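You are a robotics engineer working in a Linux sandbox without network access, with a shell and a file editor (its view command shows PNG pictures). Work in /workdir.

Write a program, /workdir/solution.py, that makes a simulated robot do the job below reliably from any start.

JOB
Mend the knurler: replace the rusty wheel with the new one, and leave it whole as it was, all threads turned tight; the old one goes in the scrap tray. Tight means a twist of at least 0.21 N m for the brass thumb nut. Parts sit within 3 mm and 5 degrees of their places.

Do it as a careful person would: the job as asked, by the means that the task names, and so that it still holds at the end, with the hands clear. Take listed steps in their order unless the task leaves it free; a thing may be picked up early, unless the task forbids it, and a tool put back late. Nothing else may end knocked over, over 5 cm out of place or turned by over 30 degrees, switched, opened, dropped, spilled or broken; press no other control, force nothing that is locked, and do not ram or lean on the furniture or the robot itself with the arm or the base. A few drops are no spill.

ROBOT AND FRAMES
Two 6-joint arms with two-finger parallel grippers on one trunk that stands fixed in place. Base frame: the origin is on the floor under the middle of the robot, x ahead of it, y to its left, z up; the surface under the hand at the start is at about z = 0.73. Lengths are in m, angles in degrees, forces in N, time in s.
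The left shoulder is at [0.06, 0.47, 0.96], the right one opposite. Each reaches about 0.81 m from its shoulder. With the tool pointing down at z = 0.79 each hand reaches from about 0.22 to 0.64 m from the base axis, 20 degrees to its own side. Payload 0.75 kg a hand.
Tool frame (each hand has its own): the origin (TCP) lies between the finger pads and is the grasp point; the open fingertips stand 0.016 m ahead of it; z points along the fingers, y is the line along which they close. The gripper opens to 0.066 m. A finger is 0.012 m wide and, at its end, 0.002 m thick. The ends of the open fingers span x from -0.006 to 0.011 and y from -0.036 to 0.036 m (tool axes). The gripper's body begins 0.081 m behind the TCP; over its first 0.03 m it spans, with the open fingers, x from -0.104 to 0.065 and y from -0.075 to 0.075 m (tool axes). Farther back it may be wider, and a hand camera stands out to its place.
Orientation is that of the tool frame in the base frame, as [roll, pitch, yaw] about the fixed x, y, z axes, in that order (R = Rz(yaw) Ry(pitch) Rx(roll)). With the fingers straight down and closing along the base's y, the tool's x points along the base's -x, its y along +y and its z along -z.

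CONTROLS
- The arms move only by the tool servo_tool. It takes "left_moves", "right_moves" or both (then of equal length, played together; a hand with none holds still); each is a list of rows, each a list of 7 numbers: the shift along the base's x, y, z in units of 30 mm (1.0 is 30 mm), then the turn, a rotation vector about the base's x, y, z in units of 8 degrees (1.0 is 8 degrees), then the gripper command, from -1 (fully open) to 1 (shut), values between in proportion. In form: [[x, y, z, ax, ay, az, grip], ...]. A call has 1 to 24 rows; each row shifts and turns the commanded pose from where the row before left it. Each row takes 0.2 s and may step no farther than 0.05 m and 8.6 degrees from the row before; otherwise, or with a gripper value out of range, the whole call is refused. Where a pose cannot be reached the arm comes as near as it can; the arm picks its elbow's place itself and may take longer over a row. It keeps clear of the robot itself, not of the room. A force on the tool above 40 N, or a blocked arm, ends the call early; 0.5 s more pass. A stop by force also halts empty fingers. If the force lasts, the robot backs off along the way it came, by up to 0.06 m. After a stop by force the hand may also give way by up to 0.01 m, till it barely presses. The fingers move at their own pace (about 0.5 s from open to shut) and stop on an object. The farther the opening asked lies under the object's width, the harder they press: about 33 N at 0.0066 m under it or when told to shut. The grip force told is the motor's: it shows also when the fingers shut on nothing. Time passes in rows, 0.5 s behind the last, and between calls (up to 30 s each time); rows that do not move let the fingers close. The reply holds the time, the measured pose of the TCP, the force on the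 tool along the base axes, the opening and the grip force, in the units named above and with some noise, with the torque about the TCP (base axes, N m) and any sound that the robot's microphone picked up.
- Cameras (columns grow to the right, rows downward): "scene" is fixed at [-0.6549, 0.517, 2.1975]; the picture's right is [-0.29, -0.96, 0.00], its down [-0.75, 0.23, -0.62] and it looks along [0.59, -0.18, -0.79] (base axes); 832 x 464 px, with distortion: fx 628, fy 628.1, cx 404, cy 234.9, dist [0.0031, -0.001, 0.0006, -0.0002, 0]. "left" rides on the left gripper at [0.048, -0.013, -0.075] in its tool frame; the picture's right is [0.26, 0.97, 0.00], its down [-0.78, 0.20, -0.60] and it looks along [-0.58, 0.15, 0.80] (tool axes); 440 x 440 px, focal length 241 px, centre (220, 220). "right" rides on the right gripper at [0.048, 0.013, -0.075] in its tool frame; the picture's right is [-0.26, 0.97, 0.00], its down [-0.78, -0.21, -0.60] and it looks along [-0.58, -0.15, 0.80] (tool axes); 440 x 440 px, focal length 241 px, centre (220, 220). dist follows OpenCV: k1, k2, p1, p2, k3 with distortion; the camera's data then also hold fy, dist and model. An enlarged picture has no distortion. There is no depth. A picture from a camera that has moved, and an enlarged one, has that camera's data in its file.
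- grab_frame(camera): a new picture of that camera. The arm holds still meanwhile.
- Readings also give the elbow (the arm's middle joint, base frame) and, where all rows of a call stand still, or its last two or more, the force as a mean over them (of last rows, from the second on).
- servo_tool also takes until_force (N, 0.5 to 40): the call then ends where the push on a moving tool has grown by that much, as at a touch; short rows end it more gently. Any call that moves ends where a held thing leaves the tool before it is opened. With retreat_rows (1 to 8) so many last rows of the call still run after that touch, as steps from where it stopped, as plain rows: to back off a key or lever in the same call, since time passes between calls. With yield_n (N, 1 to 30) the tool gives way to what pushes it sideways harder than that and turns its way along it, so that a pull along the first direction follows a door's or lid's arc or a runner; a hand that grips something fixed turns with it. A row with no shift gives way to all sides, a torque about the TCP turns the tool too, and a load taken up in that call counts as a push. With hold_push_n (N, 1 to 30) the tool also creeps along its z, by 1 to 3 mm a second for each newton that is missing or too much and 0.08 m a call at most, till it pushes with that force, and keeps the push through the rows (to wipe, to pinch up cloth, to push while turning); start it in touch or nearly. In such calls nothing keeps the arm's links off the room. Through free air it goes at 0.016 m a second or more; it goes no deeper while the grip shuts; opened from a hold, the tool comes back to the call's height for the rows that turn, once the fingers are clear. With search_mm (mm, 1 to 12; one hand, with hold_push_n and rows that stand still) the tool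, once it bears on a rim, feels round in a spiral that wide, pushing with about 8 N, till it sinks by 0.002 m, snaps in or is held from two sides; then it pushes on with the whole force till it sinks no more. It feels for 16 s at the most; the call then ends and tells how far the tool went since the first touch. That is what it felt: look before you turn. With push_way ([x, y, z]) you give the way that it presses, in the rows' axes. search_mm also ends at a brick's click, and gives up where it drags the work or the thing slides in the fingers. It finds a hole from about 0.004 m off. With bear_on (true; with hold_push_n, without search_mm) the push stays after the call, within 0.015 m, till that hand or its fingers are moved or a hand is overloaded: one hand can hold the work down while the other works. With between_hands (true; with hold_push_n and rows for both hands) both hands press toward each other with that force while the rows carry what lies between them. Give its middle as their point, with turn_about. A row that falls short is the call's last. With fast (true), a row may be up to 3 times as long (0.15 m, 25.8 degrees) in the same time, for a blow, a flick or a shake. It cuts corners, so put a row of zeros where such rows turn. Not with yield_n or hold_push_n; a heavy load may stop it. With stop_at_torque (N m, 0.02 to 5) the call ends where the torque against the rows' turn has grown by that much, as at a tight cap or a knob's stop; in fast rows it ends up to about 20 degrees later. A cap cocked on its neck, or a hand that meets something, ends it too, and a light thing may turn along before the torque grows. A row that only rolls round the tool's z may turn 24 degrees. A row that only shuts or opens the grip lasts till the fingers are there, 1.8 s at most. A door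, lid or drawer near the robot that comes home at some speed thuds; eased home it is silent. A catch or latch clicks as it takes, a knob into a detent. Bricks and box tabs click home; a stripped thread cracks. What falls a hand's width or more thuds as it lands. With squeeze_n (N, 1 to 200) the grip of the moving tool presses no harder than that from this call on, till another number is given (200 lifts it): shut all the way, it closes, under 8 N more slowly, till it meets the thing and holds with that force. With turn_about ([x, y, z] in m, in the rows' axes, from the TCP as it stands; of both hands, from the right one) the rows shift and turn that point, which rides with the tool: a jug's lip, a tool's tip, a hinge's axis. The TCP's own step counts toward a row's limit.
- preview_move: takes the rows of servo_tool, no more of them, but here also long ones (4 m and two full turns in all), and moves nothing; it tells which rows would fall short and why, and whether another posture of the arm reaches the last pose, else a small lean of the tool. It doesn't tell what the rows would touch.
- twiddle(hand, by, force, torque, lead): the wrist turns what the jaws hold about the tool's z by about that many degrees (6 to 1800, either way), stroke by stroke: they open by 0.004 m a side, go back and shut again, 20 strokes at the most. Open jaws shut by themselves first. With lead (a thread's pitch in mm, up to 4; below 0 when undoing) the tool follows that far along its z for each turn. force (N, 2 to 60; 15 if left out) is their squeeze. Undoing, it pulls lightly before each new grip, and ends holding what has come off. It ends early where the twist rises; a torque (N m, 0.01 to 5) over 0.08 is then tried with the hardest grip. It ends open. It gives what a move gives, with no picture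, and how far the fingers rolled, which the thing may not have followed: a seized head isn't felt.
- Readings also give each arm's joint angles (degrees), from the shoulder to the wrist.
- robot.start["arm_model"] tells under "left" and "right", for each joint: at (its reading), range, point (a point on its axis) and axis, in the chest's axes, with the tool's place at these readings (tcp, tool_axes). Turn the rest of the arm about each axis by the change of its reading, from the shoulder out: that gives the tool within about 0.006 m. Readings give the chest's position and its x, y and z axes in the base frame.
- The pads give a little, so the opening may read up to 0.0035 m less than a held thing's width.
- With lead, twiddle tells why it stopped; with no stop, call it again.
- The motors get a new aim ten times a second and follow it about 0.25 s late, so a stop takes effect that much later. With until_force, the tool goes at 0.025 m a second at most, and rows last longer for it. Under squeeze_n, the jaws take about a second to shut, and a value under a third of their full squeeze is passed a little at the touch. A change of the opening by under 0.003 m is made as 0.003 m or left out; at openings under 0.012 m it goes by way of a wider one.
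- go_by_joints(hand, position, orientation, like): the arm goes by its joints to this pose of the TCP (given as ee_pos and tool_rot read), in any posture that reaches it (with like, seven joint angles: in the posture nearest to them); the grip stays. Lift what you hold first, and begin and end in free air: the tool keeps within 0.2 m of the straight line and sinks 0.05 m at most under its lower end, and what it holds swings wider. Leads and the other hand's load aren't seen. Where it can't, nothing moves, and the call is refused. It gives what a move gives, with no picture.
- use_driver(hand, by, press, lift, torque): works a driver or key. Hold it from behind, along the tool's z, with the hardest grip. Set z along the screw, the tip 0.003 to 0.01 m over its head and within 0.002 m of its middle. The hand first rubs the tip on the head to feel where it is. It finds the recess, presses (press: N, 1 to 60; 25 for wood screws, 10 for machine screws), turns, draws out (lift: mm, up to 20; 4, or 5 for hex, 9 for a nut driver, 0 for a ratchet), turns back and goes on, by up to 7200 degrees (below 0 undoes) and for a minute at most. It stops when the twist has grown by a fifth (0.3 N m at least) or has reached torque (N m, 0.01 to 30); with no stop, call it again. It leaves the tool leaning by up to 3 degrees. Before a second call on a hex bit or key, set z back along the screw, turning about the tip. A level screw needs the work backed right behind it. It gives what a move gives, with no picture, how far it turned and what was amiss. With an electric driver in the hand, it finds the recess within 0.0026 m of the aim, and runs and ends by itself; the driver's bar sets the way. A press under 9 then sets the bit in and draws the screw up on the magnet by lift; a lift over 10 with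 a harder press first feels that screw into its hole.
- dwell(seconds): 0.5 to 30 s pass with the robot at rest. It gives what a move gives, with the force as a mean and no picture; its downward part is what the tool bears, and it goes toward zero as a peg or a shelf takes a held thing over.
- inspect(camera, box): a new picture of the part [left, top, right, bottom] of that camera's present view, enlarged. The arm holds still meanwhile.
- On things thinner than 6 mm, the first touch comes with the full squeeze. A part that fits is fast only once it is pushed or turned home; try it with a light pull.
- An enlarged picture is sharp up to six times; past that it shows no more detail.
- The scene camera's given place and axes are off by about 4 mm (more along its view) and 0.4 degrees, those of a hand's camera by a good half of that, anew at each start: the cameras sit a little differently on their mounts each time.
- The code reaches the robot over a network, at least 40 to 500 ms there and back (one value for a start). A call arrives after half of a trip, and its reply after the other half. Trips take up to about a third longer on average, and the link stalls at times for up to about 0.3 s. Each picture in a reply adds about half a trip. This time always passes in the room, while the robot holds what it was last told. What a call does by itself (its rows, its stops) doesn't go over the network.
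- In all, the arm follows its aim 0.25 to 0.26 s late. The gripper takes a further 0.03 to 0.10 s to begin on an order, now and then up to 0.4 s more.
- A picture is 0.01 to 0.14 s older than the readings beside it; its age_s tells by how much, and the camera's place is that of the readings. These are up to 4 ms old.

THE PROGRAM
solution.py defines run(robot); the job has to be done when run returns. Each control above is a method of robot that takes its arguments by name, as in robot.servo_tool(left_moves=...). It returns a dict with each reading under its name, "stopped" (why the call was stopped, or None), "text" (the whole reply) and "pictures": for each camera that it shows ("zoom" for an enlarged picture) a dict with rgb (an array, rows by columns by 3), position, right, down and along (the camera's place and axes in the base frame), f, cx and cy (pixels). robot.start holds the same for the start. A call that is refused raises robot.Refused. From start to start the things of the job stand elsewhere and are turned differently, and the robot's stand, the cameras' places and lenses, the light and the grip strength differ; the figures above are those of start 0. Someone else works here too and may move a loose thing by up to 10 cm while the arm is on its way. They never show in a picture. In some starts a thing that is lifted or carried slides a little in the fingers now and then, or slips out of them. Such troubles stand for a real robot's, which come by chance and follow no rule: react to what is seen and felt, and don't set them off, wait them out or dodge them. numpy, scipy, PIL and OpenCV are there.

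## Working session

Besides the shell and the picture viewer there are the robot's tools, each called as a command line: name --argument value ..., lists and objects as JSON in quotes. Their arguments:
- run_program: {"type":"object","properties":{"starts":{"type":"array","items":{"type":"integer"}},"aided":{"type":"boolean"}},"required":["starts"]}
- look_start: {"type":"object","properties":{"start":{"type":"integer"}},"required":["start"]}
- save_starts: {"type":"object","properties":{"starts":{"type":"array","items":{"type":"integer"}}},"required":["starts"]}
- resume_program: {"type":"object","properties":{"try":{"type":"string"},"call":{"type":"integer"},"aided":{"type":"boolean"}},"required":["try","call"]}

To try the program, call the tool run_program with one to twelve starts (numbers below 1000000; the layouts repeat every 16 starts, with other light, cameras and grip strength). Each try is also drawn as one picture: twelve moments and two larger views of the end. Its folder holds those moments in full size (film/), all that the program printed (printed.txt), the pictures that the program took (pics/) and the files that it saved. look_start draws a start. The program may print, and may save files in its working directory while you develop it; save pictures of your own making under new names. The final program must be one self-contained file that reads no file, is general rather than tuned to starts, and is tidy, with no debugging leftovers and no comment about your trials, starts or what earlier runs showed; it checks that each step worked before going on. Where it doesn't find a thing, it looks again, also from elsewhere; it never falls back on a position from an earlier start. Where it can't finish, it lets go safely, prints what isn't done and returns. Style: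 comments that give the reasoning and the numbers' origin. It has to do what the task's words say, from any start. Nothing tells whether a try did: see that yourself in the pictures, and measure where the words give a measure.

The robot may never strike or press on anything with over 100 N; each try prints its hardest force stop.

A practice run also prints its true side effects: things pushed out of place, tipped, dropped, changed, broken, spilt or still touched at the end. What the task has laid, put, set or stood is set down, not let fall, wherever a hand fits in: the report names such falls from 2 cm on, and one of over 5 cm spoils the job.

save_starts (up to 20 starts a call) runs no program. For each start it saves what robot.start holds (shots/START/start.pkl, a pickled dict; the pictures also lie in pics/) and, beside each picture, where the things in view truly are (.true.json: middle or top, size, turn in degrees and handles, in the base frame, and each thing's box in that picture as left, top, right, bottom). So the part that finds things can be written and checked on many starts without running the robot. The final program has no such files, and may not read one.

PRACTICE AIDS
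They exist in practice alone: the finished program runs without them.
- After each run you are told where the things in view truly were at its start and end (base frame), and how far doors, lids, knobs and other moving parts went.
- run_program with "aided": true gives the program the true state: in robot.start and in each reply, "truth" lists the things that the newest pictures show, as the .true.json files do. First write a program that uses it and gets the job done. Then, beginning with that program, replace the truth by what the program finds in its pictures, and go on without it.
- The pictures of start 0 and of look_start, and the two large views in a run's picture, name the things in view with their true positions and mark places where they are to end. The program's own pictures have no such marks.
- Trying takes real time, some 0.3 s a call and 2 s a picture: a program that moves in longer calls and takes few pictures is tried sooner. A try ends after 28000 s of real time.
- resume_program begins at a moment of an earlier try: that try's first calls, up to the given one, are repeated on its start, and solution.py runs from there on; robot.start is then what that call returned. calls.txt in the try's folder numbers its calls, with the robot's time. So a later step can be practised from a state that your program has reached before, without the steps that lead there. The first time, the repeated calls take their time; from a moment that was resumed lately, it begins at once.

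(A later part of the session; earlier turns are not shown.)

View /workdir/pics/scenes0.png

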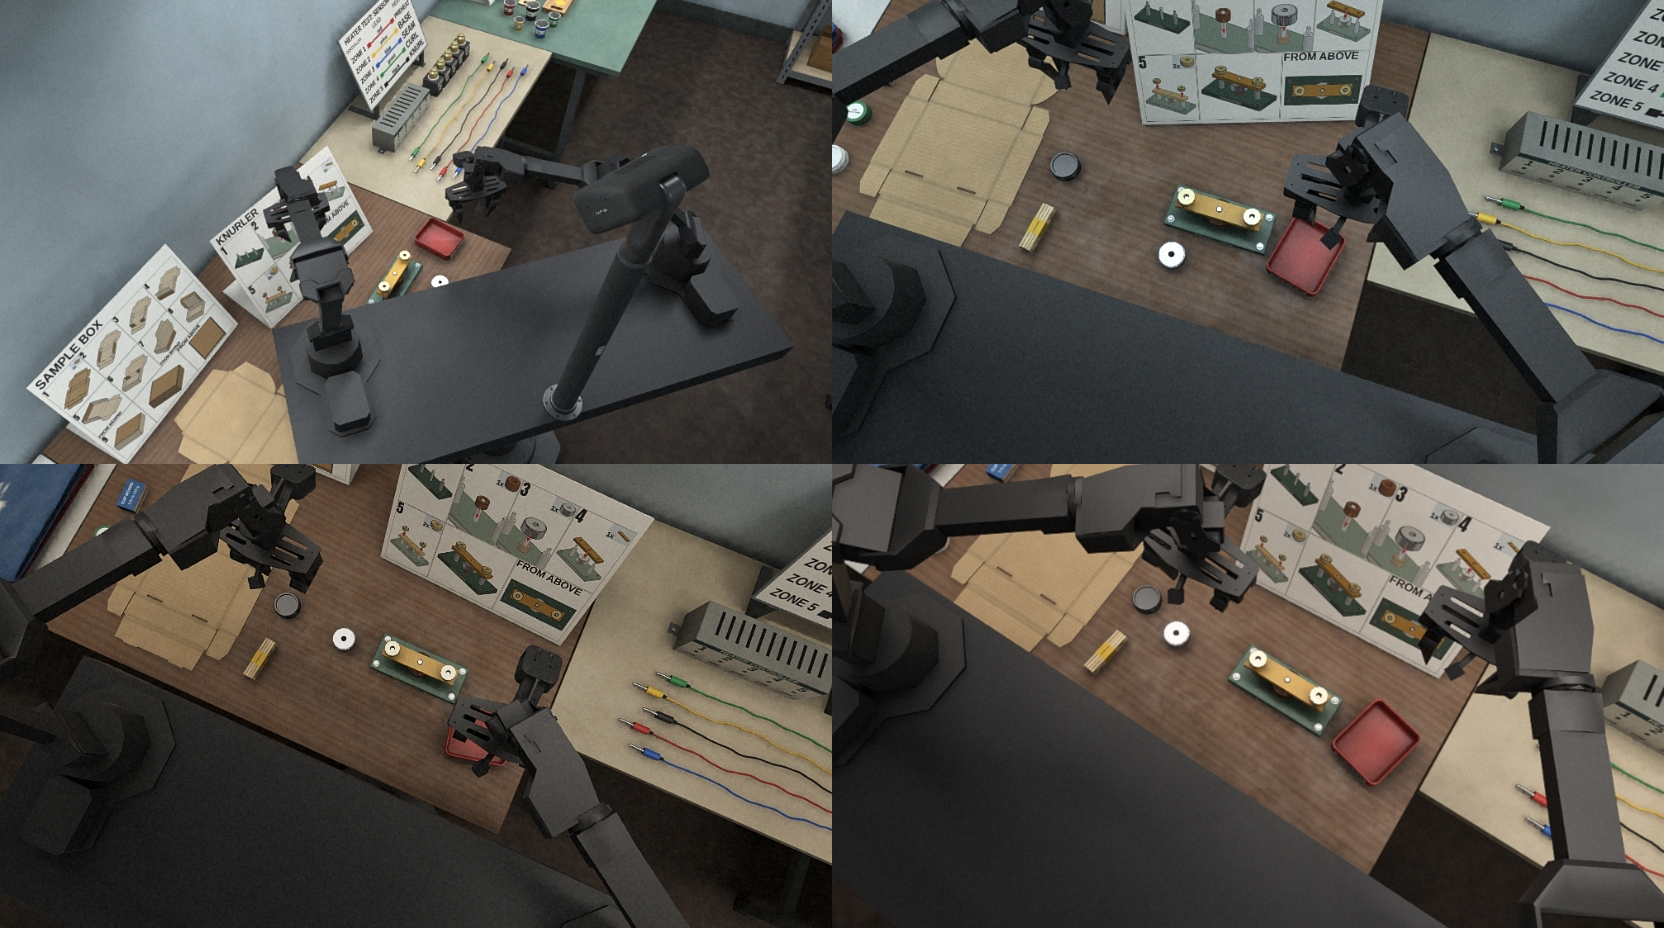

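View /workdir/pics/scenes1.png

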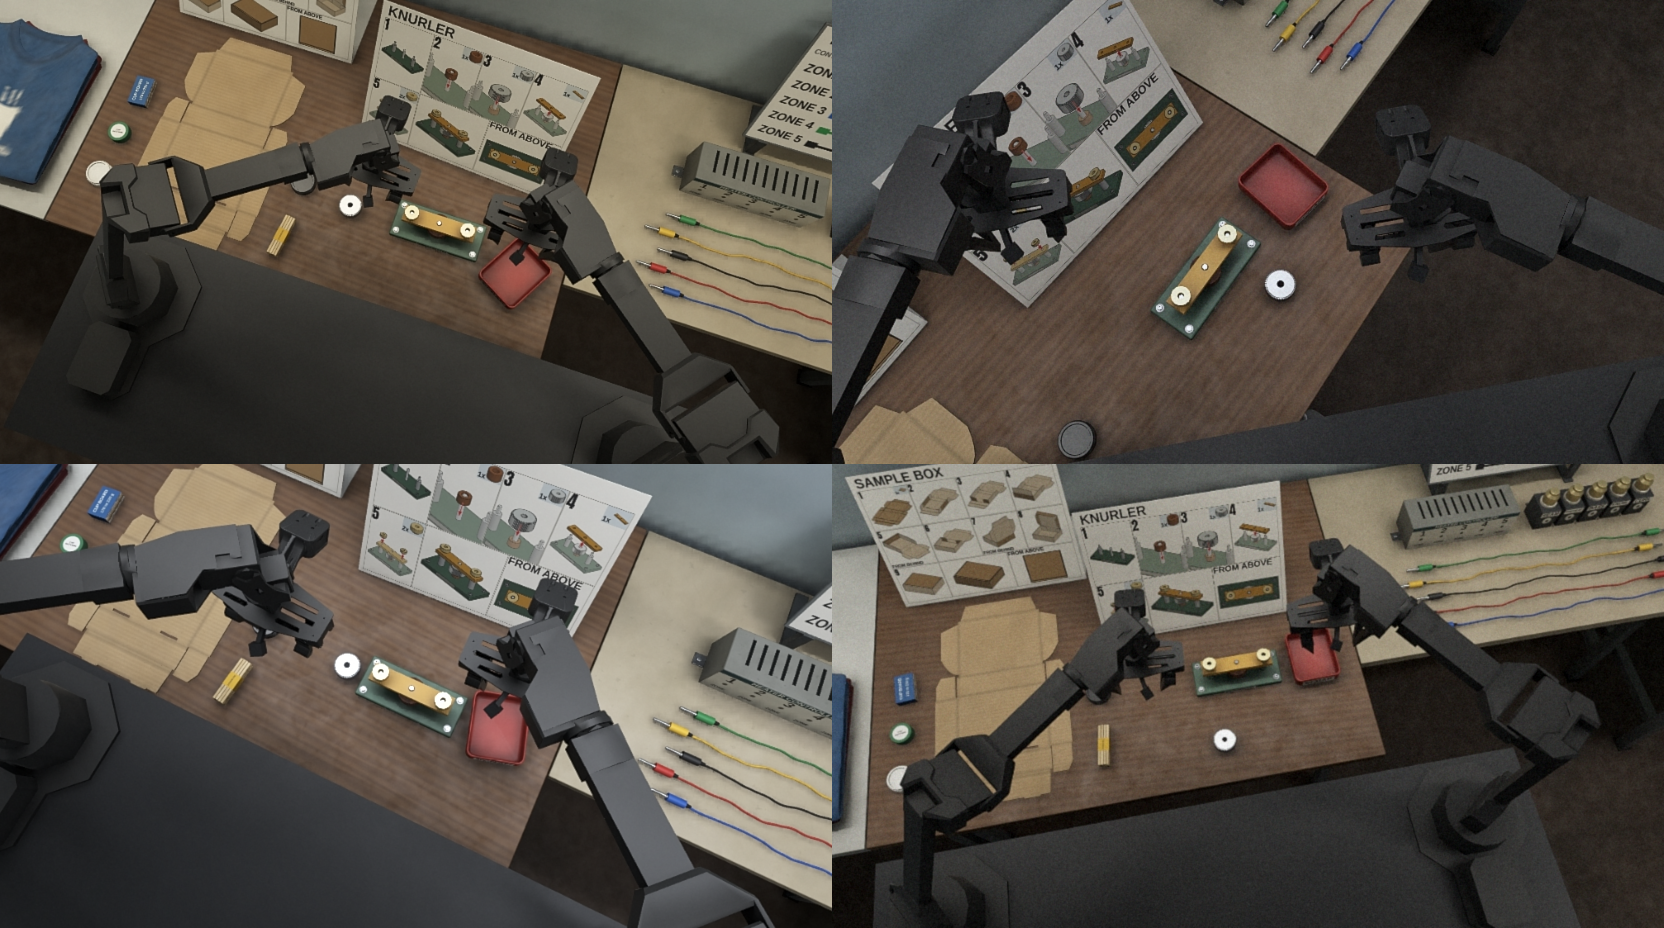

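View /workdir/pics/scenes2.png

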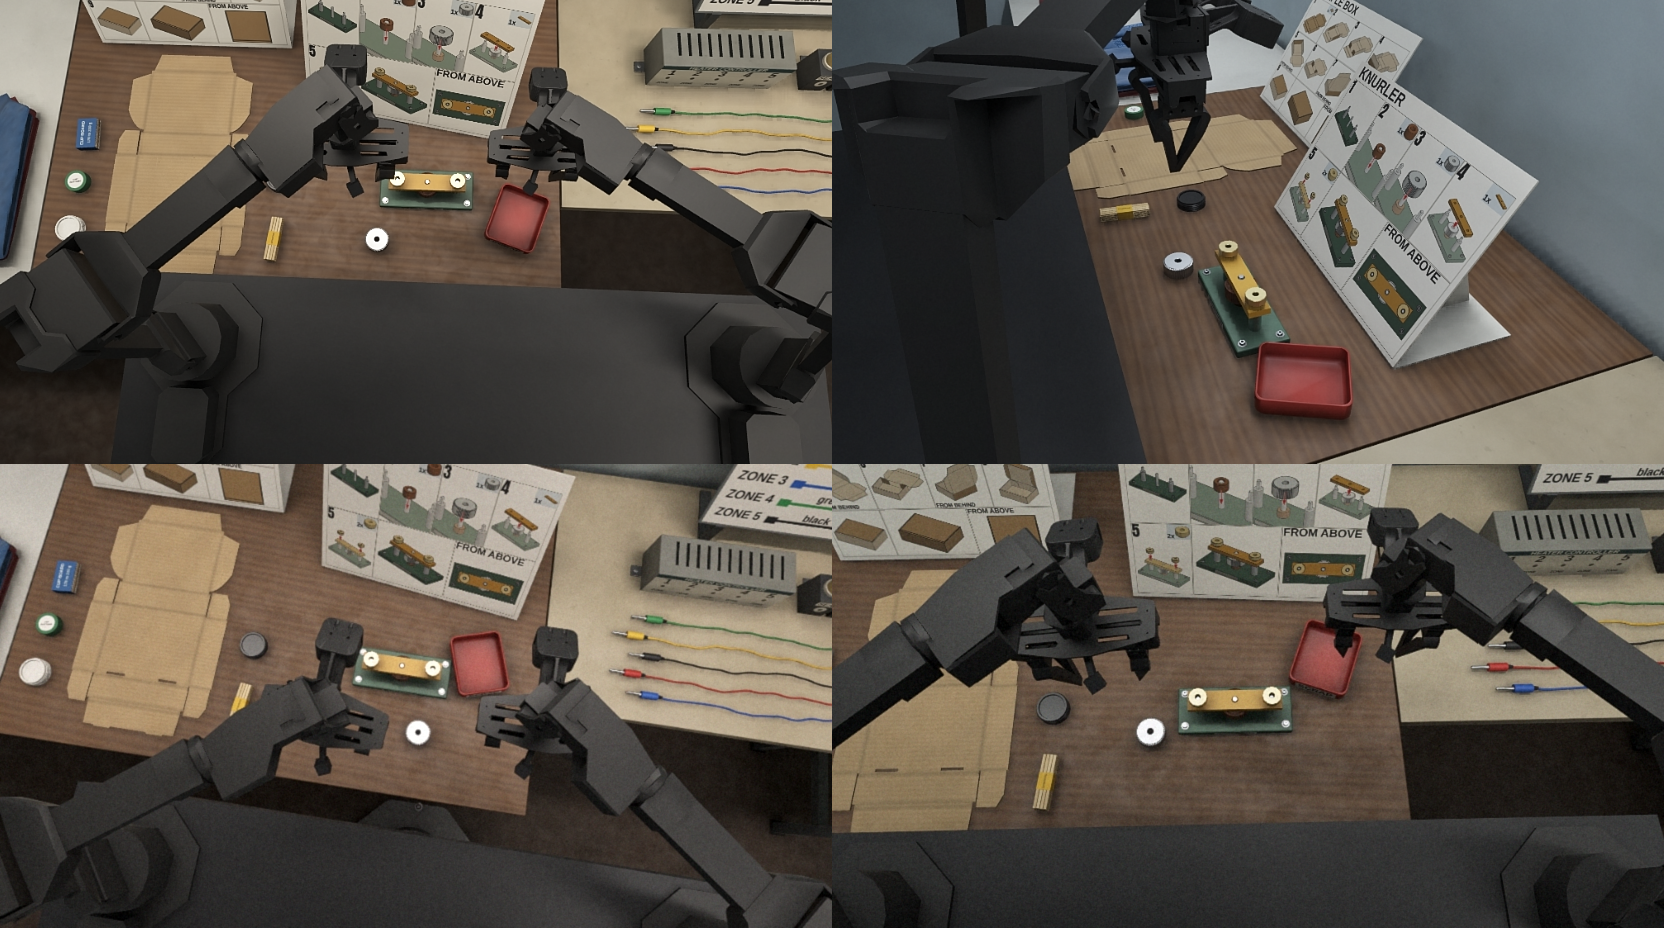

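View /workdir/pics/scenes3.png

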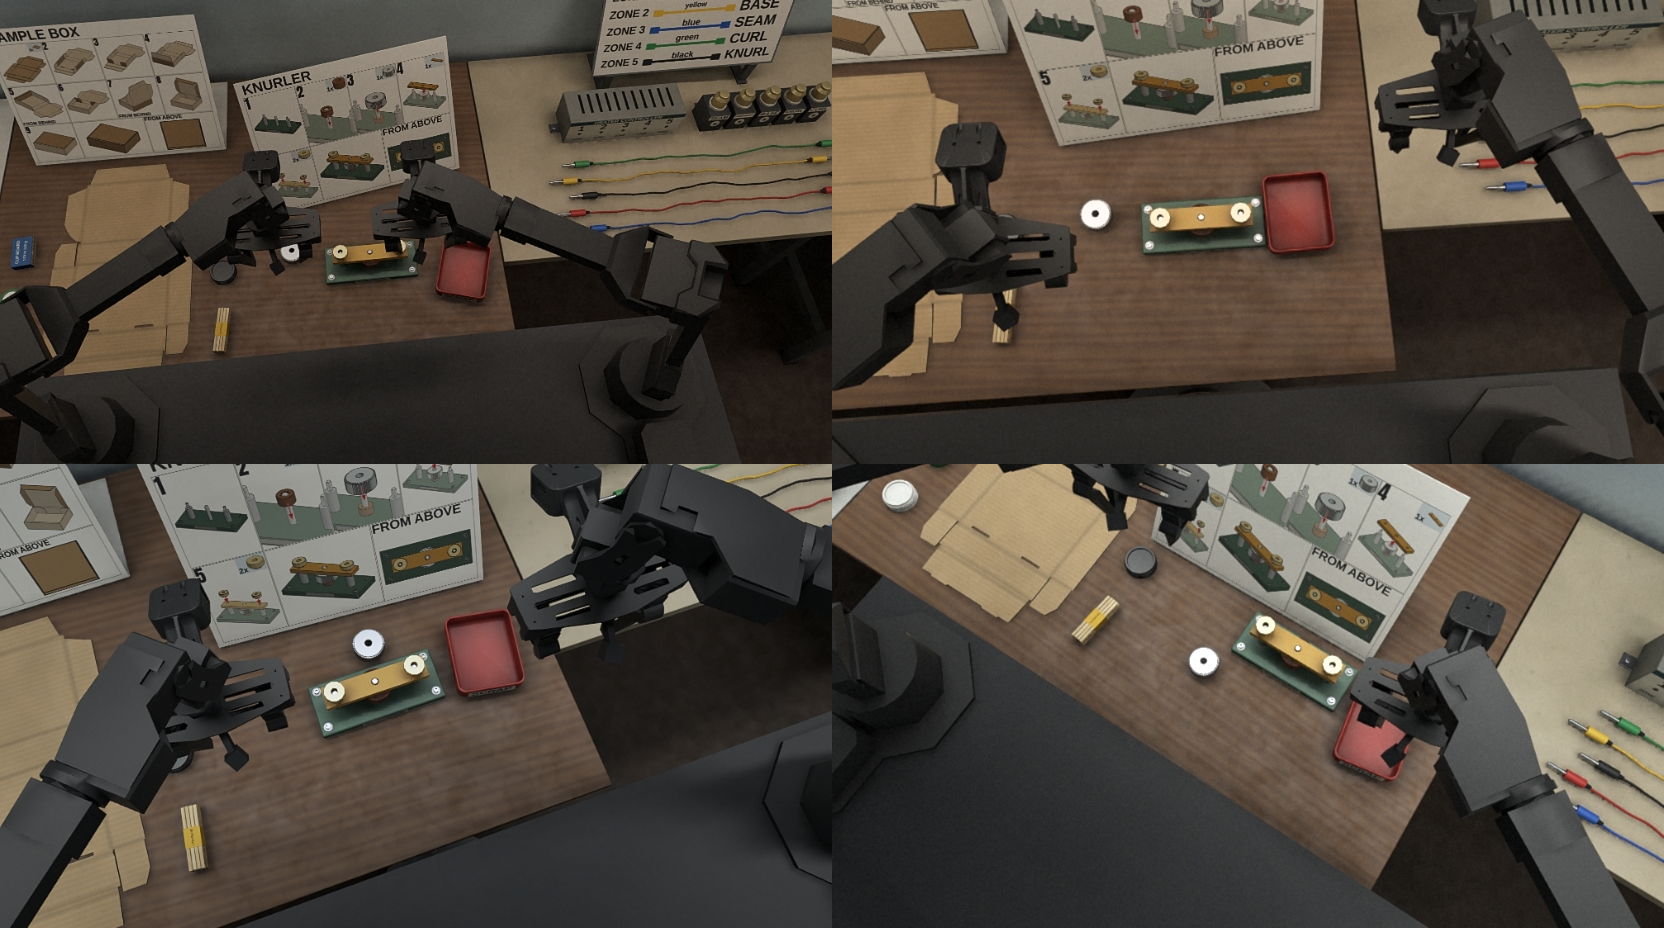

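```bash
cd /workdir; cat > solution.py <<'E'
import numpy as np, pickle
from PIL import Image
def run(robot):
    s=robot.start
    print(s.keys())
    print(s.get('truth'))
    r=robot.inspect(camera='scene',box=[430,40,720,370])
    print(r['text']); print({k:(v if k!='rgb' else v.shape) for k,v in r['pictures']['zoom'].items()})
    r=robot.inspect(camera='scene',box=[350,230,470,360])
    r=robot.inspect(camera='scene',box=[315,235,375,295])
    r=robot.grab_frame(camera='left')
    print(r['text'])
    r=robot.servo_tool(left_moves=[[0,0,0,0,0,0,-1]])
    print(r['text']); print(r.keys(), r['pictures'].keys())
    r=robot.preview_move(left_moves=[[0,0,-3,0,0,0,-1]])
    print(r['text']); print(r.keys())
    print([a for a in dir(robot) if not a.startswith('_')])
E
```

```text
(no output)
```

run_program --starts '[9]' --aided true

```text
start 9: the program ran to its end; ended at 3 s after 6 calls; force stops 0; side effects: none; picture: runs/002_start9/film.png
truly, at the start (base frame, m): new wheel middle [0.312, 0.103, 0.741], turned -13.0 degrees; yellow bridge middle [0.377, -0.015, 0.786], turned -90.0 degrees; brass thumb nut middle [0.377, 0.043, 0.799], turned -90.0 degrees; brass thumb nut middle [0.377, -0.073, 0.799], turned -90.0 degrees; rusty wheel middle [0.377, -0.015, 0.769], turned -90.0 degrees; scrap tray top [0.401, -0.185, 0.734], turned 65.0 degrees; black lids middle [0.387, 0.29, 0.738], turned -90.0 degrees; stirrers middle [0.262, 0.29, 0.738], turned -6.0 degrees; scrap tray middle [0.401, -0.185, 0.745], turned -115.0 degrees; sample box right side middle [0.358, 0.38, 0.731], turned to 0.0 degrees (shut 90.0, open 0.0); sample box right front ear middle [0.256, 0.38, 0.731], turned to -0.0 degrees (shut 90.0, open 0.0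); leaflet middle [0.624, 0.013, 0.863], turned -90.0 degrees; sample box right back ear middle [0.458, 0.38, 0.731], turned to 0.0 degrees (shut 90.0, open 0.0); sample box right lid wing middle [0.557, 0.39, 0.731], turned to 0.0 degrees (shut 90.0, open 0.0)
truly, at the end (base frame, m): new wheel middle [0.312, 0.103, 0.741], turned -13.0 degrees; yellow bridge middle [0.377, -0.015, 0.786], turned -90.0 degrees; brass thumb nut middle [0.377, 0.043, 0.799], turned -90.0 degrees; brass thumb nut middle [0.377, -0.073, 0.799], turned -90.0 degrees; rusty wheel middle [0.377, -0.015, 0.769], turned -90.0 degrees; scrap tray top [0.401, -0.185, 0.734], turned 65.0 degrees; black lids middle [0.387, 0.29, 0.738], turned -90.0 degrees; stirrers middle [0.262, 0.29, 0.738], turned -6.0 degrees; scrap tray middle [0.401, -0.185, 0.745], turned -115.0 degrees; sample box right side middle [0.358, 0.38, 0.731], turned to 0.0 degrees (shut 90.0, open 0.0); sample box right front ear middle [0.256, 0.38, 0.731], turned to -0.0 degrees (shut 90.0, open 0.0); leaflet middle [0.624, 0.013, 0.863], turned -90.0 degrees; sample box right back ear middle [0.458, 0.38, 0.731], turned to 0.0 degrees (shut 90.0, open 0.0); sample box right lid wing middle [0.557, 0.39, 0.731], turned to 0.0 degrees (shut 90.0, open 0.0)
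truly, parts that move: sample box right side turns from 90 (shut) to 0 (open) degrees: 0 at the start, 0 to 0 on the way, 0 at the end; sample box right front ear turns from 90 (shut) to 0 (open) degrees: -0 at the start, -0 to -0 on the way, -0 at the end; sample box right back ear turns from 90 (shut) to 0 (open) degrees: 0 at the start, 0 to 0 on the way, 0 at the end; sample box right lid wing turns from 90 (shut) to 0 (open) degrees: 0 at the start, 0 to 0 on the way, 0 at the end
ont ear', 'centre': [0.256, 0.38, 0.731], 'handles': [[0.233, 0.384, 0.731]], 'moves': 'turns', 'axis': [0.0, 1.0, 0.0], 'pivot': [0.285, 0.379, 0.731], 'now': -0.0, 'shut_open': [90.0, 0.0]}, {'name': 'leaflet', 'centre': [0.624, 0.013, 0.863], 'size': [0.42, 0.193, 0.265], 'yaw': -90.0, 'tilt': 0, 'foot_top_z': [0.73, 0.995]}, {'name': 'sample box right back ear', 'centre': [0.458, 0.38, 0.731], 'handles': [[0.478, 0.384, 0.731]], 'moves': 'turns', 'axis': [0.0, -1.0, 0.0], 'pivot': [0.432, 0.379, 0.731], 'now': 0.0, 'shut_open': [90.0, 0.0]}, {'name': 'sample box right lid wing', 'centre': [0.557, 0.39, 0.731], 'handles': [[0.567, 0.377, 0.731]], 'moves': 'turns', 'axis': [-1.0, 0.0, 0.0], 'pivot': [0.554, 0.408, 0.731], 'now': 0.0, 'shut_open': [90.0, 0.0]}]
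1.40 times; it has an f, cx and cy of its own
{'position': array([ 0.1382, -0.6761,  1.368 ]), 'right': array([ 0.9458, -0.3248,  0.    ]), 'down': array([-0.1874, -0.5457, -0.8168]), 'along': array([ 0.2653,  0.7725, -0.5769]), 'f': 877.0, 'cx': 232.5, 'cy': 272.1, 'age_s': 0.083, 'rgb': (461, 832, 3)}
taken
clock: 2.7
left_ee_pos: [0.3234, 0.1423, 1.0213]
left_tool_rot: [178.9, -0.9, 179.8]
left_wrist_force: [-1.9, 1.6, -0.6]
left_mean force: [-1.75, 2.7, -1.49]
left_torque: [-0.1, -0.02, -0.05]
left_width: 0.066
left_grasp_force: 0.1
left_joint angles: [51.2, 13.1, 0.0, 80.3, 0.0, 88.0, 51.0]
left_elbow: [0.1392, 0.3721, 1.239]
right_ee_pos: [0.2695, -0.104, 1.0669]
right_tool_rot: [-179.1, -0.6, -179.7]
right_wrist_force: [1.1, 1.7, 0.5]
right_mean force: [0.88, 1.8, 1.19]
right_torque: [-0.08, 0.04, -0.03]
right_width: 0.066
right_grasp_force: 0.1
right_joint angles: [60.2, 13.3, 0.0, 71.3, 0.1, 96.5, 59.8]
right_elbow: [0.123, -0.3597, 1.2382]
left joints allow a turn about the tool's z of: [220.0, -120.0]
chest position: [0.0, -0.0001, 0.9601]
chest axes: [[1.0, 0.0, 0.0], [0.0, 1.0, 0.0], [0.0, 0.0, 1.0]]
dict_keys(['stopped', 'text', 'clock', 'left_ee_pos', 'left_tool_rot', 'left_wrist_force', 'left_mean force', 'left_torque', 'left_width', 'left_grasp_force', 'left_joint angles', 'left_elbow', 'right_ee_pos', 'right_tool_rot', 'right_wrist_force', 'right_mean force', 'right_torque', 'right_width', 'right_grasp_force', 'right_joint angles', 'right_elbow', "left joints allow a turn about the tool's z of", 'chest position', 'chest axes', 'truth', 'pictures']) dict_keys([])
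every row is in reach
dict_keys(['stopped', 'text', 'every row is in reach', 'truth', 'pictures'])
['Refused', 'start']
```

```bash
cd /workdir; ls -R runs/002_start9; cat runs/002_start9/calls.txt; head -c 1500 runs/002_start9/printed.txt
```

```text
runs/002_start9:
calls.txt
film
film.png
pics
printed.txt
solution.py

runs/002_start9/film:
00_0s.png
01_0s.png
02_0s.png
03_0s.png
04_0s.png
05_0s.png
06_3s.png
07_3s.png
08_3s.png
09_3s.png
10_3s.png
11_3s.png

runs/002_start9/pics:
000_left.json
000_left.png
000_right.json
000_right.png
000_scene.json
000_scene.png
001_zoom.json
001_zoom.png
002_zoom.json
002_zoom.png
003_zoom.json
003_zoom.png
004_left.json
004_left.png
1 0.2 s inspect
2 0.6 s inspect
3 1.1 s inspect
4 1.5 s grab_frame
5 2.7 s servo_tool
6 3.0 s preview_move
dict_keys(['stopped', 'text', 'clock', 'left_ee_pos', 'left_tool_rot', 'left_wrist_force', 'left_torque', 'left_width', 'left_grasp_force', 'left_joint angles', 'left_elbow', 'right_ee_pos', 'right_tool_rot', 'right_wrist_force', 'right_torque', 'right_width', 'right_grasp_force', 'right_joint angles', 'right_elbow', 'chest position', 'chest axes', 'truth', 'pictures', 'arm_model'])
[{'name': 'new wheel', 'centre': [0.312, 0.103, 0.741], 'size': [0.048, 0.048, 0.022], 'yaw': -13.0, 'tilt': 0, 'foot_top_z': [0.73, 0.752]}, {'name': 'yellow bridge', 'centre': [0.377, -0.015, 0.786], 'size': [0.15, 0.032, 0.01], 'yaw': -90.0, 'tilt': 0, 'foot_top_z': [0.781, 0.791]}, {'name': 'brass thumb nut', 'centre': [0.377, 0.043, 0.799], 'size': [0.03, 0.03, 0.016], 'yaw': -90.0, 'tilt': 0, 'foot_top_z': [0.791, 0.807]}, {'name': 'brass thumb nut', 'centre': [0.377, -0.073, 0.799], 'size': [0.03, 0.03, 0.016], 'yaw': -90.0, 'tilt': 0, 'foot_top_z': [0.791, 0.807]}, {'name': 'rusty wheel', 'centre': [0.377, -0.015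, 0.769], 'size': [0.048, 0.048, 0.022], 'yaw': -90.0, 'tilt': 0, 'foot_top_z': [0.758, 0.78]}, {'name': 'scrap tray', 'top': [0.401, -0.185, 0.734], 'size': [0.09, 0.11], 'yaw': 65.0}, {'name': 'black lids', 'centre': [0.387, 0.29, 0.738], 'size': [0.054, 0.054, 0.017], 'yaw': -90.0, 'tilt': 0, 'foot_top_z': [0.73, 0.747]}, {'name': 'stirrers', 'centre': [0.262, 0.29, 0.738], 'size': [0.09, 0.023, 0.017], 'yaw': -6.0, 'tilt': 0, 'foot_top_z': [0.73, 0.747]}, {'name': 'scrap tray',
```

View /workdir/runs/002_start9/pics/001_zoom.png

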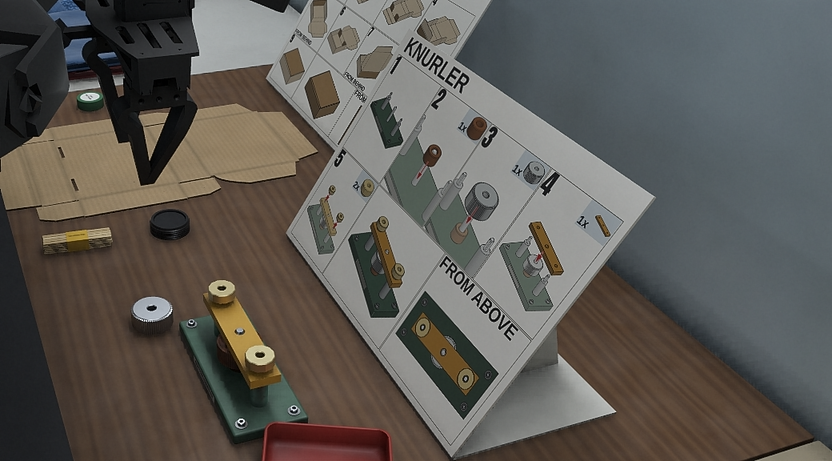

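View /workdir/runs/002_start9/pics/002_zoom.png

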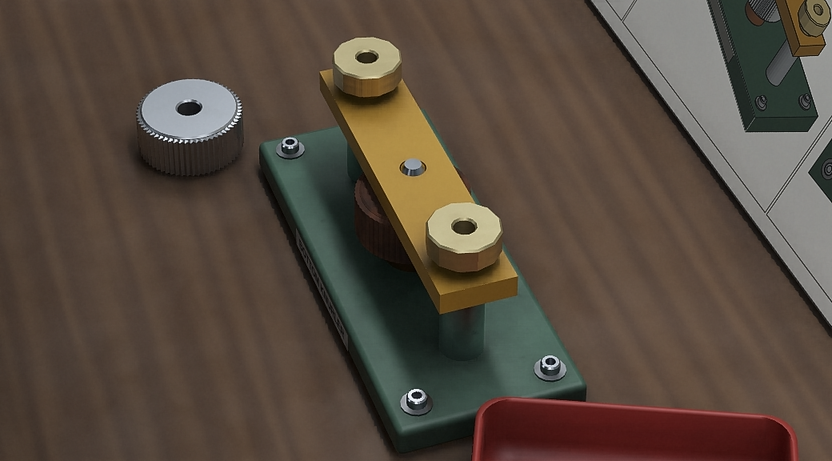

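View /workdir/runs/002_start9/film.png

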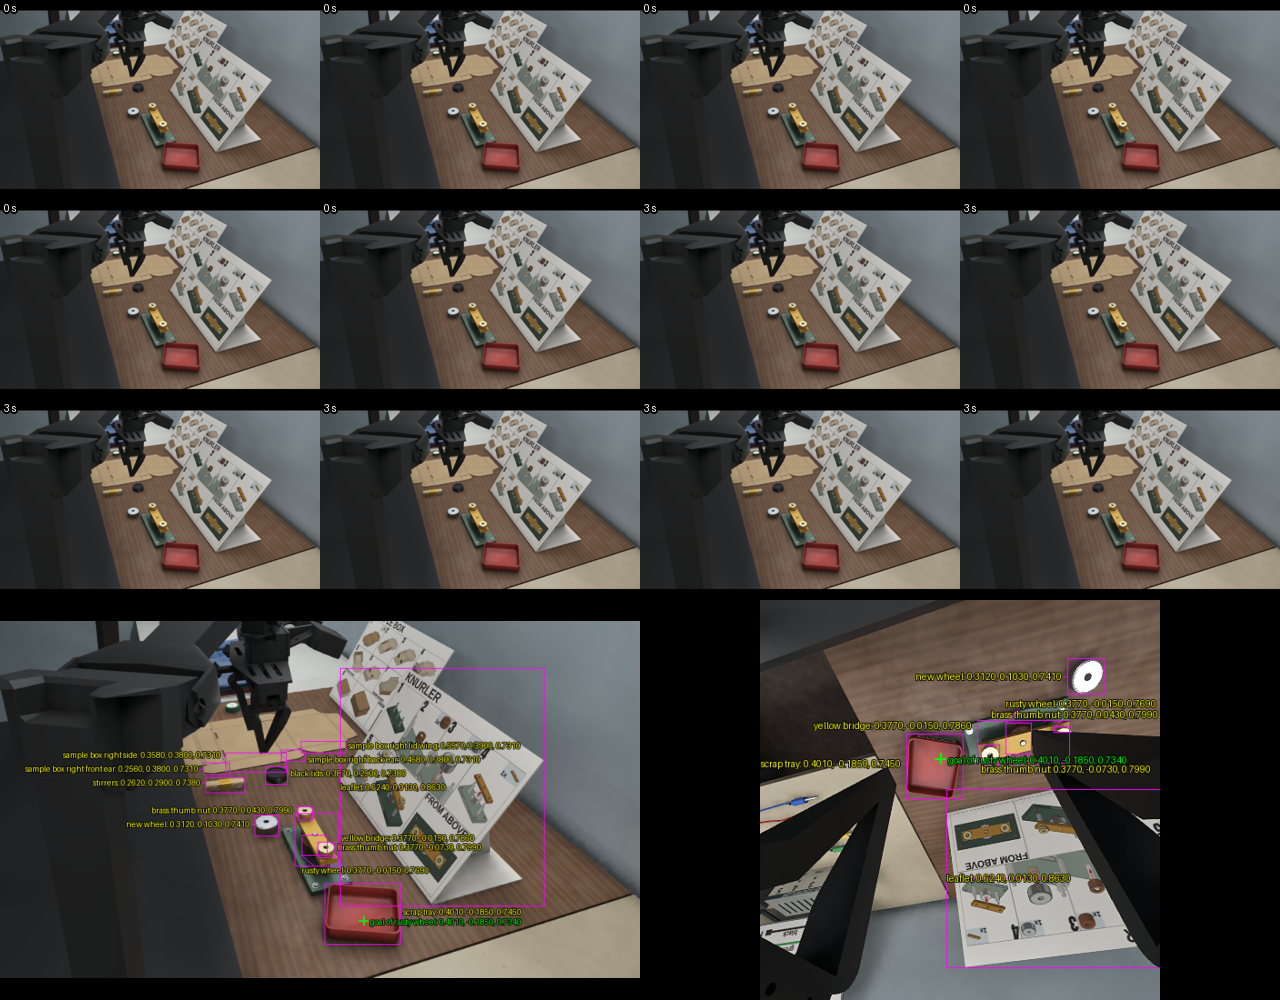

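```bash
cd /workdir; cat > reach.py <<'E'
import json,numpy as np
for s in range(16):
    t=json.load(open(f'shots/{s}/pics/000_scene.true.json'))
    out=[]
    for th in t['things']:
        if th['name'] in('new wheel','brass thumb nut','rusty wheel','scrap tray') and 'centre' in th:
            c=np.array(th['centre'])+[0,0,0.21]
            out.append('%s L%.3f R%.3f'%(th['name'][:5],np.linalg.norm(c-[.06,.47,.96]),np.linalg.norm(c-[.06,-.47,.96])))
    print(s,' | '.join(out))
E
python3 reach.py
mkdir -p dev; cat > dev/base.py <<'E'
import numpy as np, pickle, cv2
from scipy.spatial.transform import Rotation as Rot
LOG=[]
def pose(r,h):
    return np.array(r[h+'_ee_pos']), Rot.from_euler('xyz',r[h+'_tool_rot'],degrees=True).as_matrix()
def down(yaw):
    return Rot.from_euler('xyz',[180,0,180+yaw],degrees=True).as_matrix()
class B:
    def __init__(s,robot):
        s.robot=robot; s.r=robot.start; s.grip={'left':-1,'right':-1}
        s.cmd={h:pose(s.r,h) for h in('left','right')}
    def call(s,name,**k):
        r=getattr(s.robot,name)(**k)
        LOG.append((name,k,r))
        if 'left_ee_pos' in r: s.r=r
        return r
    def step(s,h,dp,dR=None,n=None,hold=0,**k):
        rv=np.zeros(3) if dR is None else Rot.from_matrix(dR).as_rotvec(degrees=True)
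        if n is None: n=int(max(1,np.ceil(np.linalg.norm(dp)/0.03),np.ceil(np.linalg.norm(rv)/8)))
        rows=[[*(np.array(dp)/n/0.03),*(rv/n/8),s.grip[h]]]*n+[[0]*6+[s.grip[h]]]*hold
        rows=[[float(x) for x in r] for r in rows]
        for i in range(0,len(rows),24):
            r=s.call('servo_tool',**{h+'_moves':rows[i:i+24]},**k)
        p,R=s.cmd[h]; s.cmd[h]=(p+dp,R if dR is None else dR@R)
        return r
    def to(s,h,p,R,**k):
        p0,R0=s.cmd[h]
        return s.step(h,np.array(p)-p0,R@R0.T,**k)
    def err(s,h):
        p,R=pose(s.r,h); p0,R0=s.cmd[h]
        return np.round((p-p0)*1000,1),np.round(Rot.from_matrix(R@R0.T).as_rotvec(degrees=True),1),s.r[h+'_wrist_force']
    def save(s):
        pickle.dump((s.robot.start,LOG),open('log.pkl','wb'))
E
cat dev/base.py - > solution.py <<'E'
def run(robot):
    b=B(robot); h='right'
    try:
        b.to(h,[0.377,-0.073,0.92],down(0)); print('to',b.err(h))
        b.step(h,np.zeros(3)); print('zero',b.err(h))
        b.step(h,np.zeros(3)); print('zero',b.err(h))
        b.call('grab_frame',camera=h)
        b.call('inspect',camera=h,box=[0,0,440,440])
        b.to(h,[0.377,-0.073,0.86],down(0)); print('to',b.err(h))
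        b.call('grab_frame',camera=h)
        b.call('inspect',camera=h,box=[110,0,440,330])
        for ax in range(3):
            for d in [1,1,1,1,1,1,-1,-1,-1,-1,-1,-1,-1,-1,1,1]:
                dp=np.zeros(3); dp[ax]=d*0.001
                b.step(h,dp); print(ax,d,np.round(pose(b.r,h)[0]*1000,1),*b.err(h))
        for g in [-0.5,0,0.5,1]:
            b.grip[h]=g; b.step(h,np.zeros(3)); print(g,b.r[h+'_width'],b.r[h+'_grasp_force'])
            b.call('inspect',camera=h,box=[0,0,440,440])
        b.call('inspect',camera='scene',box=[300,130,480,330])
    finally: b.save()
E
```

```text
0 new w L0.378 R0.633 | brass L0.252 R0.788 | brass L0.366 R0.734 | rusty L0.305 R0.758 | scrap L0.503 R0.645
1 new w L0.439 R0.608 | brass L0.495 R0.648 | brass L0.588 R0.550 | rusty L0.539 R0.597 | scrap L0.669 R0.454
2 new w L0.449 R0.759 | brass L0.528 R0.674 | brass L0.617 R0.580 | rusty L0.569 R0.625 | scrap L0.664 R0.447
3 new w L0.435 R0.689 | brass L0.575 R0.563 | brass L0.674 R0.473 | rusty L0.622 R0.515 | scrap L0.779 R0.392
4 new w L0.426 R0.714 | brass L0.534 R0.605 | brass L0.631 R0.510 | rusty L0.580 R0.555 | scrap L0.717 R0.394
5 new w L0.567 R0.574 | brass L0.450 R0.704 | brass L0.565 R0.677 | rusty L0.505 R0.687 | scrap L0.699 R0.654
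6 new w L0.476 R0.664 | brass L0.534 R0.605 | brass L0.631 R0.510 | rusty L0.580 R0.555 | scrap L0.726 R0.439
7 new w L0.594 R0.486 | brass L0.674 R0.589 | brass L0.768 R0.514 | rusty L0.719 R0.548 | scrap L0.865 R0.461
8 new w L0.356 R0.683 | brass L0.458 R0.692 | brass L0.547 R0.592 | rusty L0.499 R0.639 | scrap L0.624 R0.455
9 new w L0.445 R0.626 | brass L0.534 R0.605 | brass L0.631 R0.510 | rusty L0.580 R0.555 | scrap L0.738 R0.444
10 new w L0.528 R0.589 | brass L0.532 R0.743 | brass L0.610 R0.651 | rusty L0.568 R0.694 | scrap L0.701 R0.610
11 new w L0.445 R0.656 | brass L0.534 R0.605 | brass L0.631 R0.510 | rusty L0.580 R0.555 | scrap L0.757 R0.502
12 new w L0.480 R0.711 | brass L0.534 R0.605 | brass L0.631 R0.510 | rusty L0.580 R0.555 | scrap L0.728 R0.385
13 new w L0.541 R0.691 | brass L0.604 R0.593 | brass L0.699 R0.507 | rusty L0.649 R0.547 | scrap L0.777 R0.455
14 new w L0.627 R0.661 | brass L0.528 R0.674 | brass L0.617 R0.580 | rusty L0.569 R0.625 | scrap L0.709 R0.499
15 new w L0.426 R0.685 | brass L0.528 R0.674 | brass L0.617 R0.580 | rusty L0.569 R0.625 | scrap L0.685 R0.472
```

run_program --starts '[9]'

```text
start 9: the program ran to its end; ended at 63 s after 65 calls; force stops 0; side effects: none; picture: runs/003_start9/film.png
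truly, at the start (base frame, m): new wheel middle [0.312, 0.103, 0.741], turned -13.0 degrees; yellow bridge middle [0.377, -0.015, 0.786], turned -90.0 degrees; brass thumb nut middle [0.377, 0.043, 0.799], turned -90.0 degrees; brass thumb nut middle [0.377, -0.073, 0.799], turned -90.0 degrees; rusty wheel middle [0.377, -0.015, 0.769], turned -90.0 degrees; scrap tray top [0.401, -0.185, 0.734], turned 65.0 degrees; black lids middle [0.387, 0.29, 0.738], turned -90.0 degrees; stirrers middle [0.262, 0.29, 0.738], turned -6.0 degrees; scrap tray middle [0.401, -0.185, 0.745], turned -115.0 degrees; sample box right side middle [0.358, 0.38, 0.731], turned to 0.0 degrees (shut 90.0, open 0.0); sample box right front ear middle [0.256, 0.38, 0.731], turned to -0.0 degrees (shut 90.0, open 0.0); leaflet middle [0.624, 0.013, 0.863], turned -90.0 degrees; sample box right back ear middle [0.458, 0.38, 0.731], turned to 0.0 degrees (shut 90.0, open 0.0); sample box right lid wing middle [0.557, 0.39, 0.731], turned to 0.0 degrees (shut 90.0, open 0.0)
truly, at the end (base frame, m): bronze bush middle [0.377, -0.015, 0.751], turned -90.0 degrees; new wheel middle [0.312, 0.103, 0.741], turned -13.0 degrees; yellow bridge middle [0.377, -0.015, 0.786], turned -90.0 degrees; brass thumb nut middle [0.377, 0.043, 0.799], turned -90.0 degrees; brass thumb nut middle [0.377, -0.073, 0.799], turned -90.0 degrees; rusty wheel middle [0.377, -0.015, 0.769], turned -90.0 degrees; scrap tray top [0.401, -0.185, 0.734], turned 65.0 degrees; scrap tray middle [0.401, -0.185, 0.745], turned -115.0 degrees; leaflet middle [0.624, 0.013, 0.863], turned -90.0 degrees; black lids middle [0.387, 0.29, 0.738], turned -90.0 degrees; stirrers middle [0.262, 0.29, 0.738], turned -6.0 degrees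; sample box right side middle [0.358, 0.38, 0.731], turned to 0.0 degrees (shut 90.0, open 0.0); sample box right front ear middle [0.256, 0.38, 0.731], turned to -0.0 degrees (shut 90.0, open 0.0); sample box right back ear middle [0.458, 0.38, 0.731], turned to 0.0 degrees (shut 90.0, open 0.0); sample box right lid wing middle [0.557, 0.39, 0.731], turned to 0.0 degrees (shut 90.0, open 0.0)
truly, parts that move: sample box right side turns from 90 (shut) to 0 (open) degrees: 0 at the start, 0 to 0 on the way, 0 at the end; sample box right front ear turns from 90 (shut) to 0 (open) degrees: -0 at the start, -0 to -0 on the way, -0 at the end; sample box right back ear turns from 90 (shut) to 0 (open) degrees: 0 at the start, 0 to 0 on the way, 0 at the end; sample box right lid wing turns from 90 (shut) to 0 (open) degrees: 0 at the start, 0 to 0 on the way, 0 at the end
 [1.4, 1.1, -1.3]
1 1 [373.9 -78.7 852.5] [-3.1 -6.7 -7.5] [-0.5  0.6  0.1] [-1.7, -3.1, -2.4]
1 1 [374.2 -78.6 853.1] [-2.8 -7.6 -6.9] [-0.5  0.6  0.1] [-2.6, -2.5, -1.7]
1 1 [375.4 -76.5 855.8] [-1.6 -6.5 -4.2] [-0.2  0.4  0.1] [-2.8, -4.5, -1.4]
1 1 [375.7 -75.7 857. ] [-1.3 -6.7 -3. ] [-0.1  0.3  0.1] [-3.6, -5.8, 0.3]
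1 1 [375.2 -74.5 857.5] [-1.8 -6.5 -2.5] [-0.1  0.3  0.1] [-3.9, -5.4, -0.3]
1 1 [375.7 -73.9 859. ] [-1.3 -6.9 -1. ] [-0.   0.2  0.1] [-4.3, -6.0, 0.5]
1 -1 [375.8 -73.6 858.7] [-1.2 -5.6 -1.3] [-0.   0.2  0.1] [-5.2, -6.2, 0.5]
1 -1 [376.  -73.  858.8] [-1.  -4.  -1.2] [0.1 0.1 0.1] [0.5, -0.4, 0.3]
1 -1 [375.8 -73.2 858.4] [-1.2 -3.2 -1.6] [0.1 0.1 0.1] [2.7, 3.3, 1.2]
1 -1 [375.4 -73.8 857.2] [-1.6 -2.8 -2.8] [0.1 0.2 0.1] [2.8, 3.5, -0.4]
1 -1 [375.3 -74.  856.8] [-1.7 -2.  -3.2] [-0.   0.2  0.1] [2.3, 2.4, 1.1]
1 -1 [374.3 -74.8 855.2] [-2.7 -1.8 -4.8] [-0.1  0.3  0.1] [4.2, 4.8, 0.1]
1 -1 [373.5 -76.4 853.3] [-3.5 -2.4 -6.7] [-0.3  0.4  0.1] [4.0, 4.8, 0.0]
1 -1 [373.2 -76.8 852.8] [-3.8 -1.8 -7.2] [-0.3  0.5  0.1] [4.0, 5.5, -0.5]
1 1 [373.2 -76.9 852.8] [-3.8 -2.9 -7.2] [-0.3  0.5  0.1] [3.2, 3.8, -1.5]
1 1 [373.2 -77.  852.9] [-3.8 -4.  -7.1] [-0.3  0.5  0.1] [0.9, 1.9, -1.3]
2 1 [372.7 -77.6 853.2] [-4.3 -4.6 -7.8] [-0.6  0.7  0.1] [-1.7, -1.5, -2.5]
2 1 [372.8 -77.5 853.4] [-4.2 -4.5 -8.6] [-0.6  0.7  0.1] [-0.2, -0.8, -1.7]
2 1 [372.5 -77.9 853.7] [-4.5 -4.9 -9.3] [-0.7  0.8  0.1] [-0.7, -1.3, -2.2]
2 1 [372.  -78.2 854.1] [-5.  -5.2 -9.9] [-0.8  0.8  0.1] [-1.2, -0.4, -2.4]
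2 1 [371.8 -78.4 854.4] [ -5.2  -5.4 -10.6] [-0.8  0.9  0.1] [0.4, 0.6, -2.6]
2 1 [372.  -78.5 854.6] [ -5.   -5.5 -11.4] [-0.8  0.9  0.1] [0.6, -0.4, -3.2]
2 -1 [372.1 -78.4 855. ] [ -4.9  -5.4 -10. ] [-0.8  0.9  0.1] [-0.7, -2.2, -2.4]
2 -1 [372.2 -78.1 854.9] [-4.8 -5.1 -9.1] [-0.7  0.8  0.1] [1.1, 1.4, -1.0]
2 -1 [372.8 -77.5 855.7] [-4.2 -4.5 -7.3] [-0.6  0.7  0.1] [0.5, 0.4, -1.9]
2 -1 [373.2 -76.7 855.5] [-3.8 -3.7 -6.5] [-0.4  0.5  0.1] [1.5, 1.8, 0.4]
2 -1 [373.3 -76.7 855.6] [-3.7 -3.7 -5.4] [-0.3  0.5  0.1] [0.4, -0.2, -0.6]
2 -1 [373.8 -76.  855.8] [-3.2 -3.  -4.2] [-0.1  0.3  0.1] [2.8, 3.2, -0.3]
2 -1 [373.8 -76.1 855.8] [-3.2 -3.1 -3.2] [-0.1  0.3  0.1] [2.4, 3.3, 0.2]
2 -1 [374.1 -75.7 855.8] [-2.9 -2.7 -2.2] [-0.   0.2  0.1] [2.6, 4.0, 0.2]
2 1 [374.  -75.8 855.7] [-3.  -2.8 -3.3] [-0.   0.2  0.1] [2.1, 2.8, -0.4]
2 1 [374.  -75.9 855.7] [-3.  -2.9 -4.3] [-0.   0.2  0.1] [1.5, 2.2, 0.4]
-0.5 0.05 0.0
0 0.033 0.0
0.5 0.017 0.1
1 0.0 25.6
```

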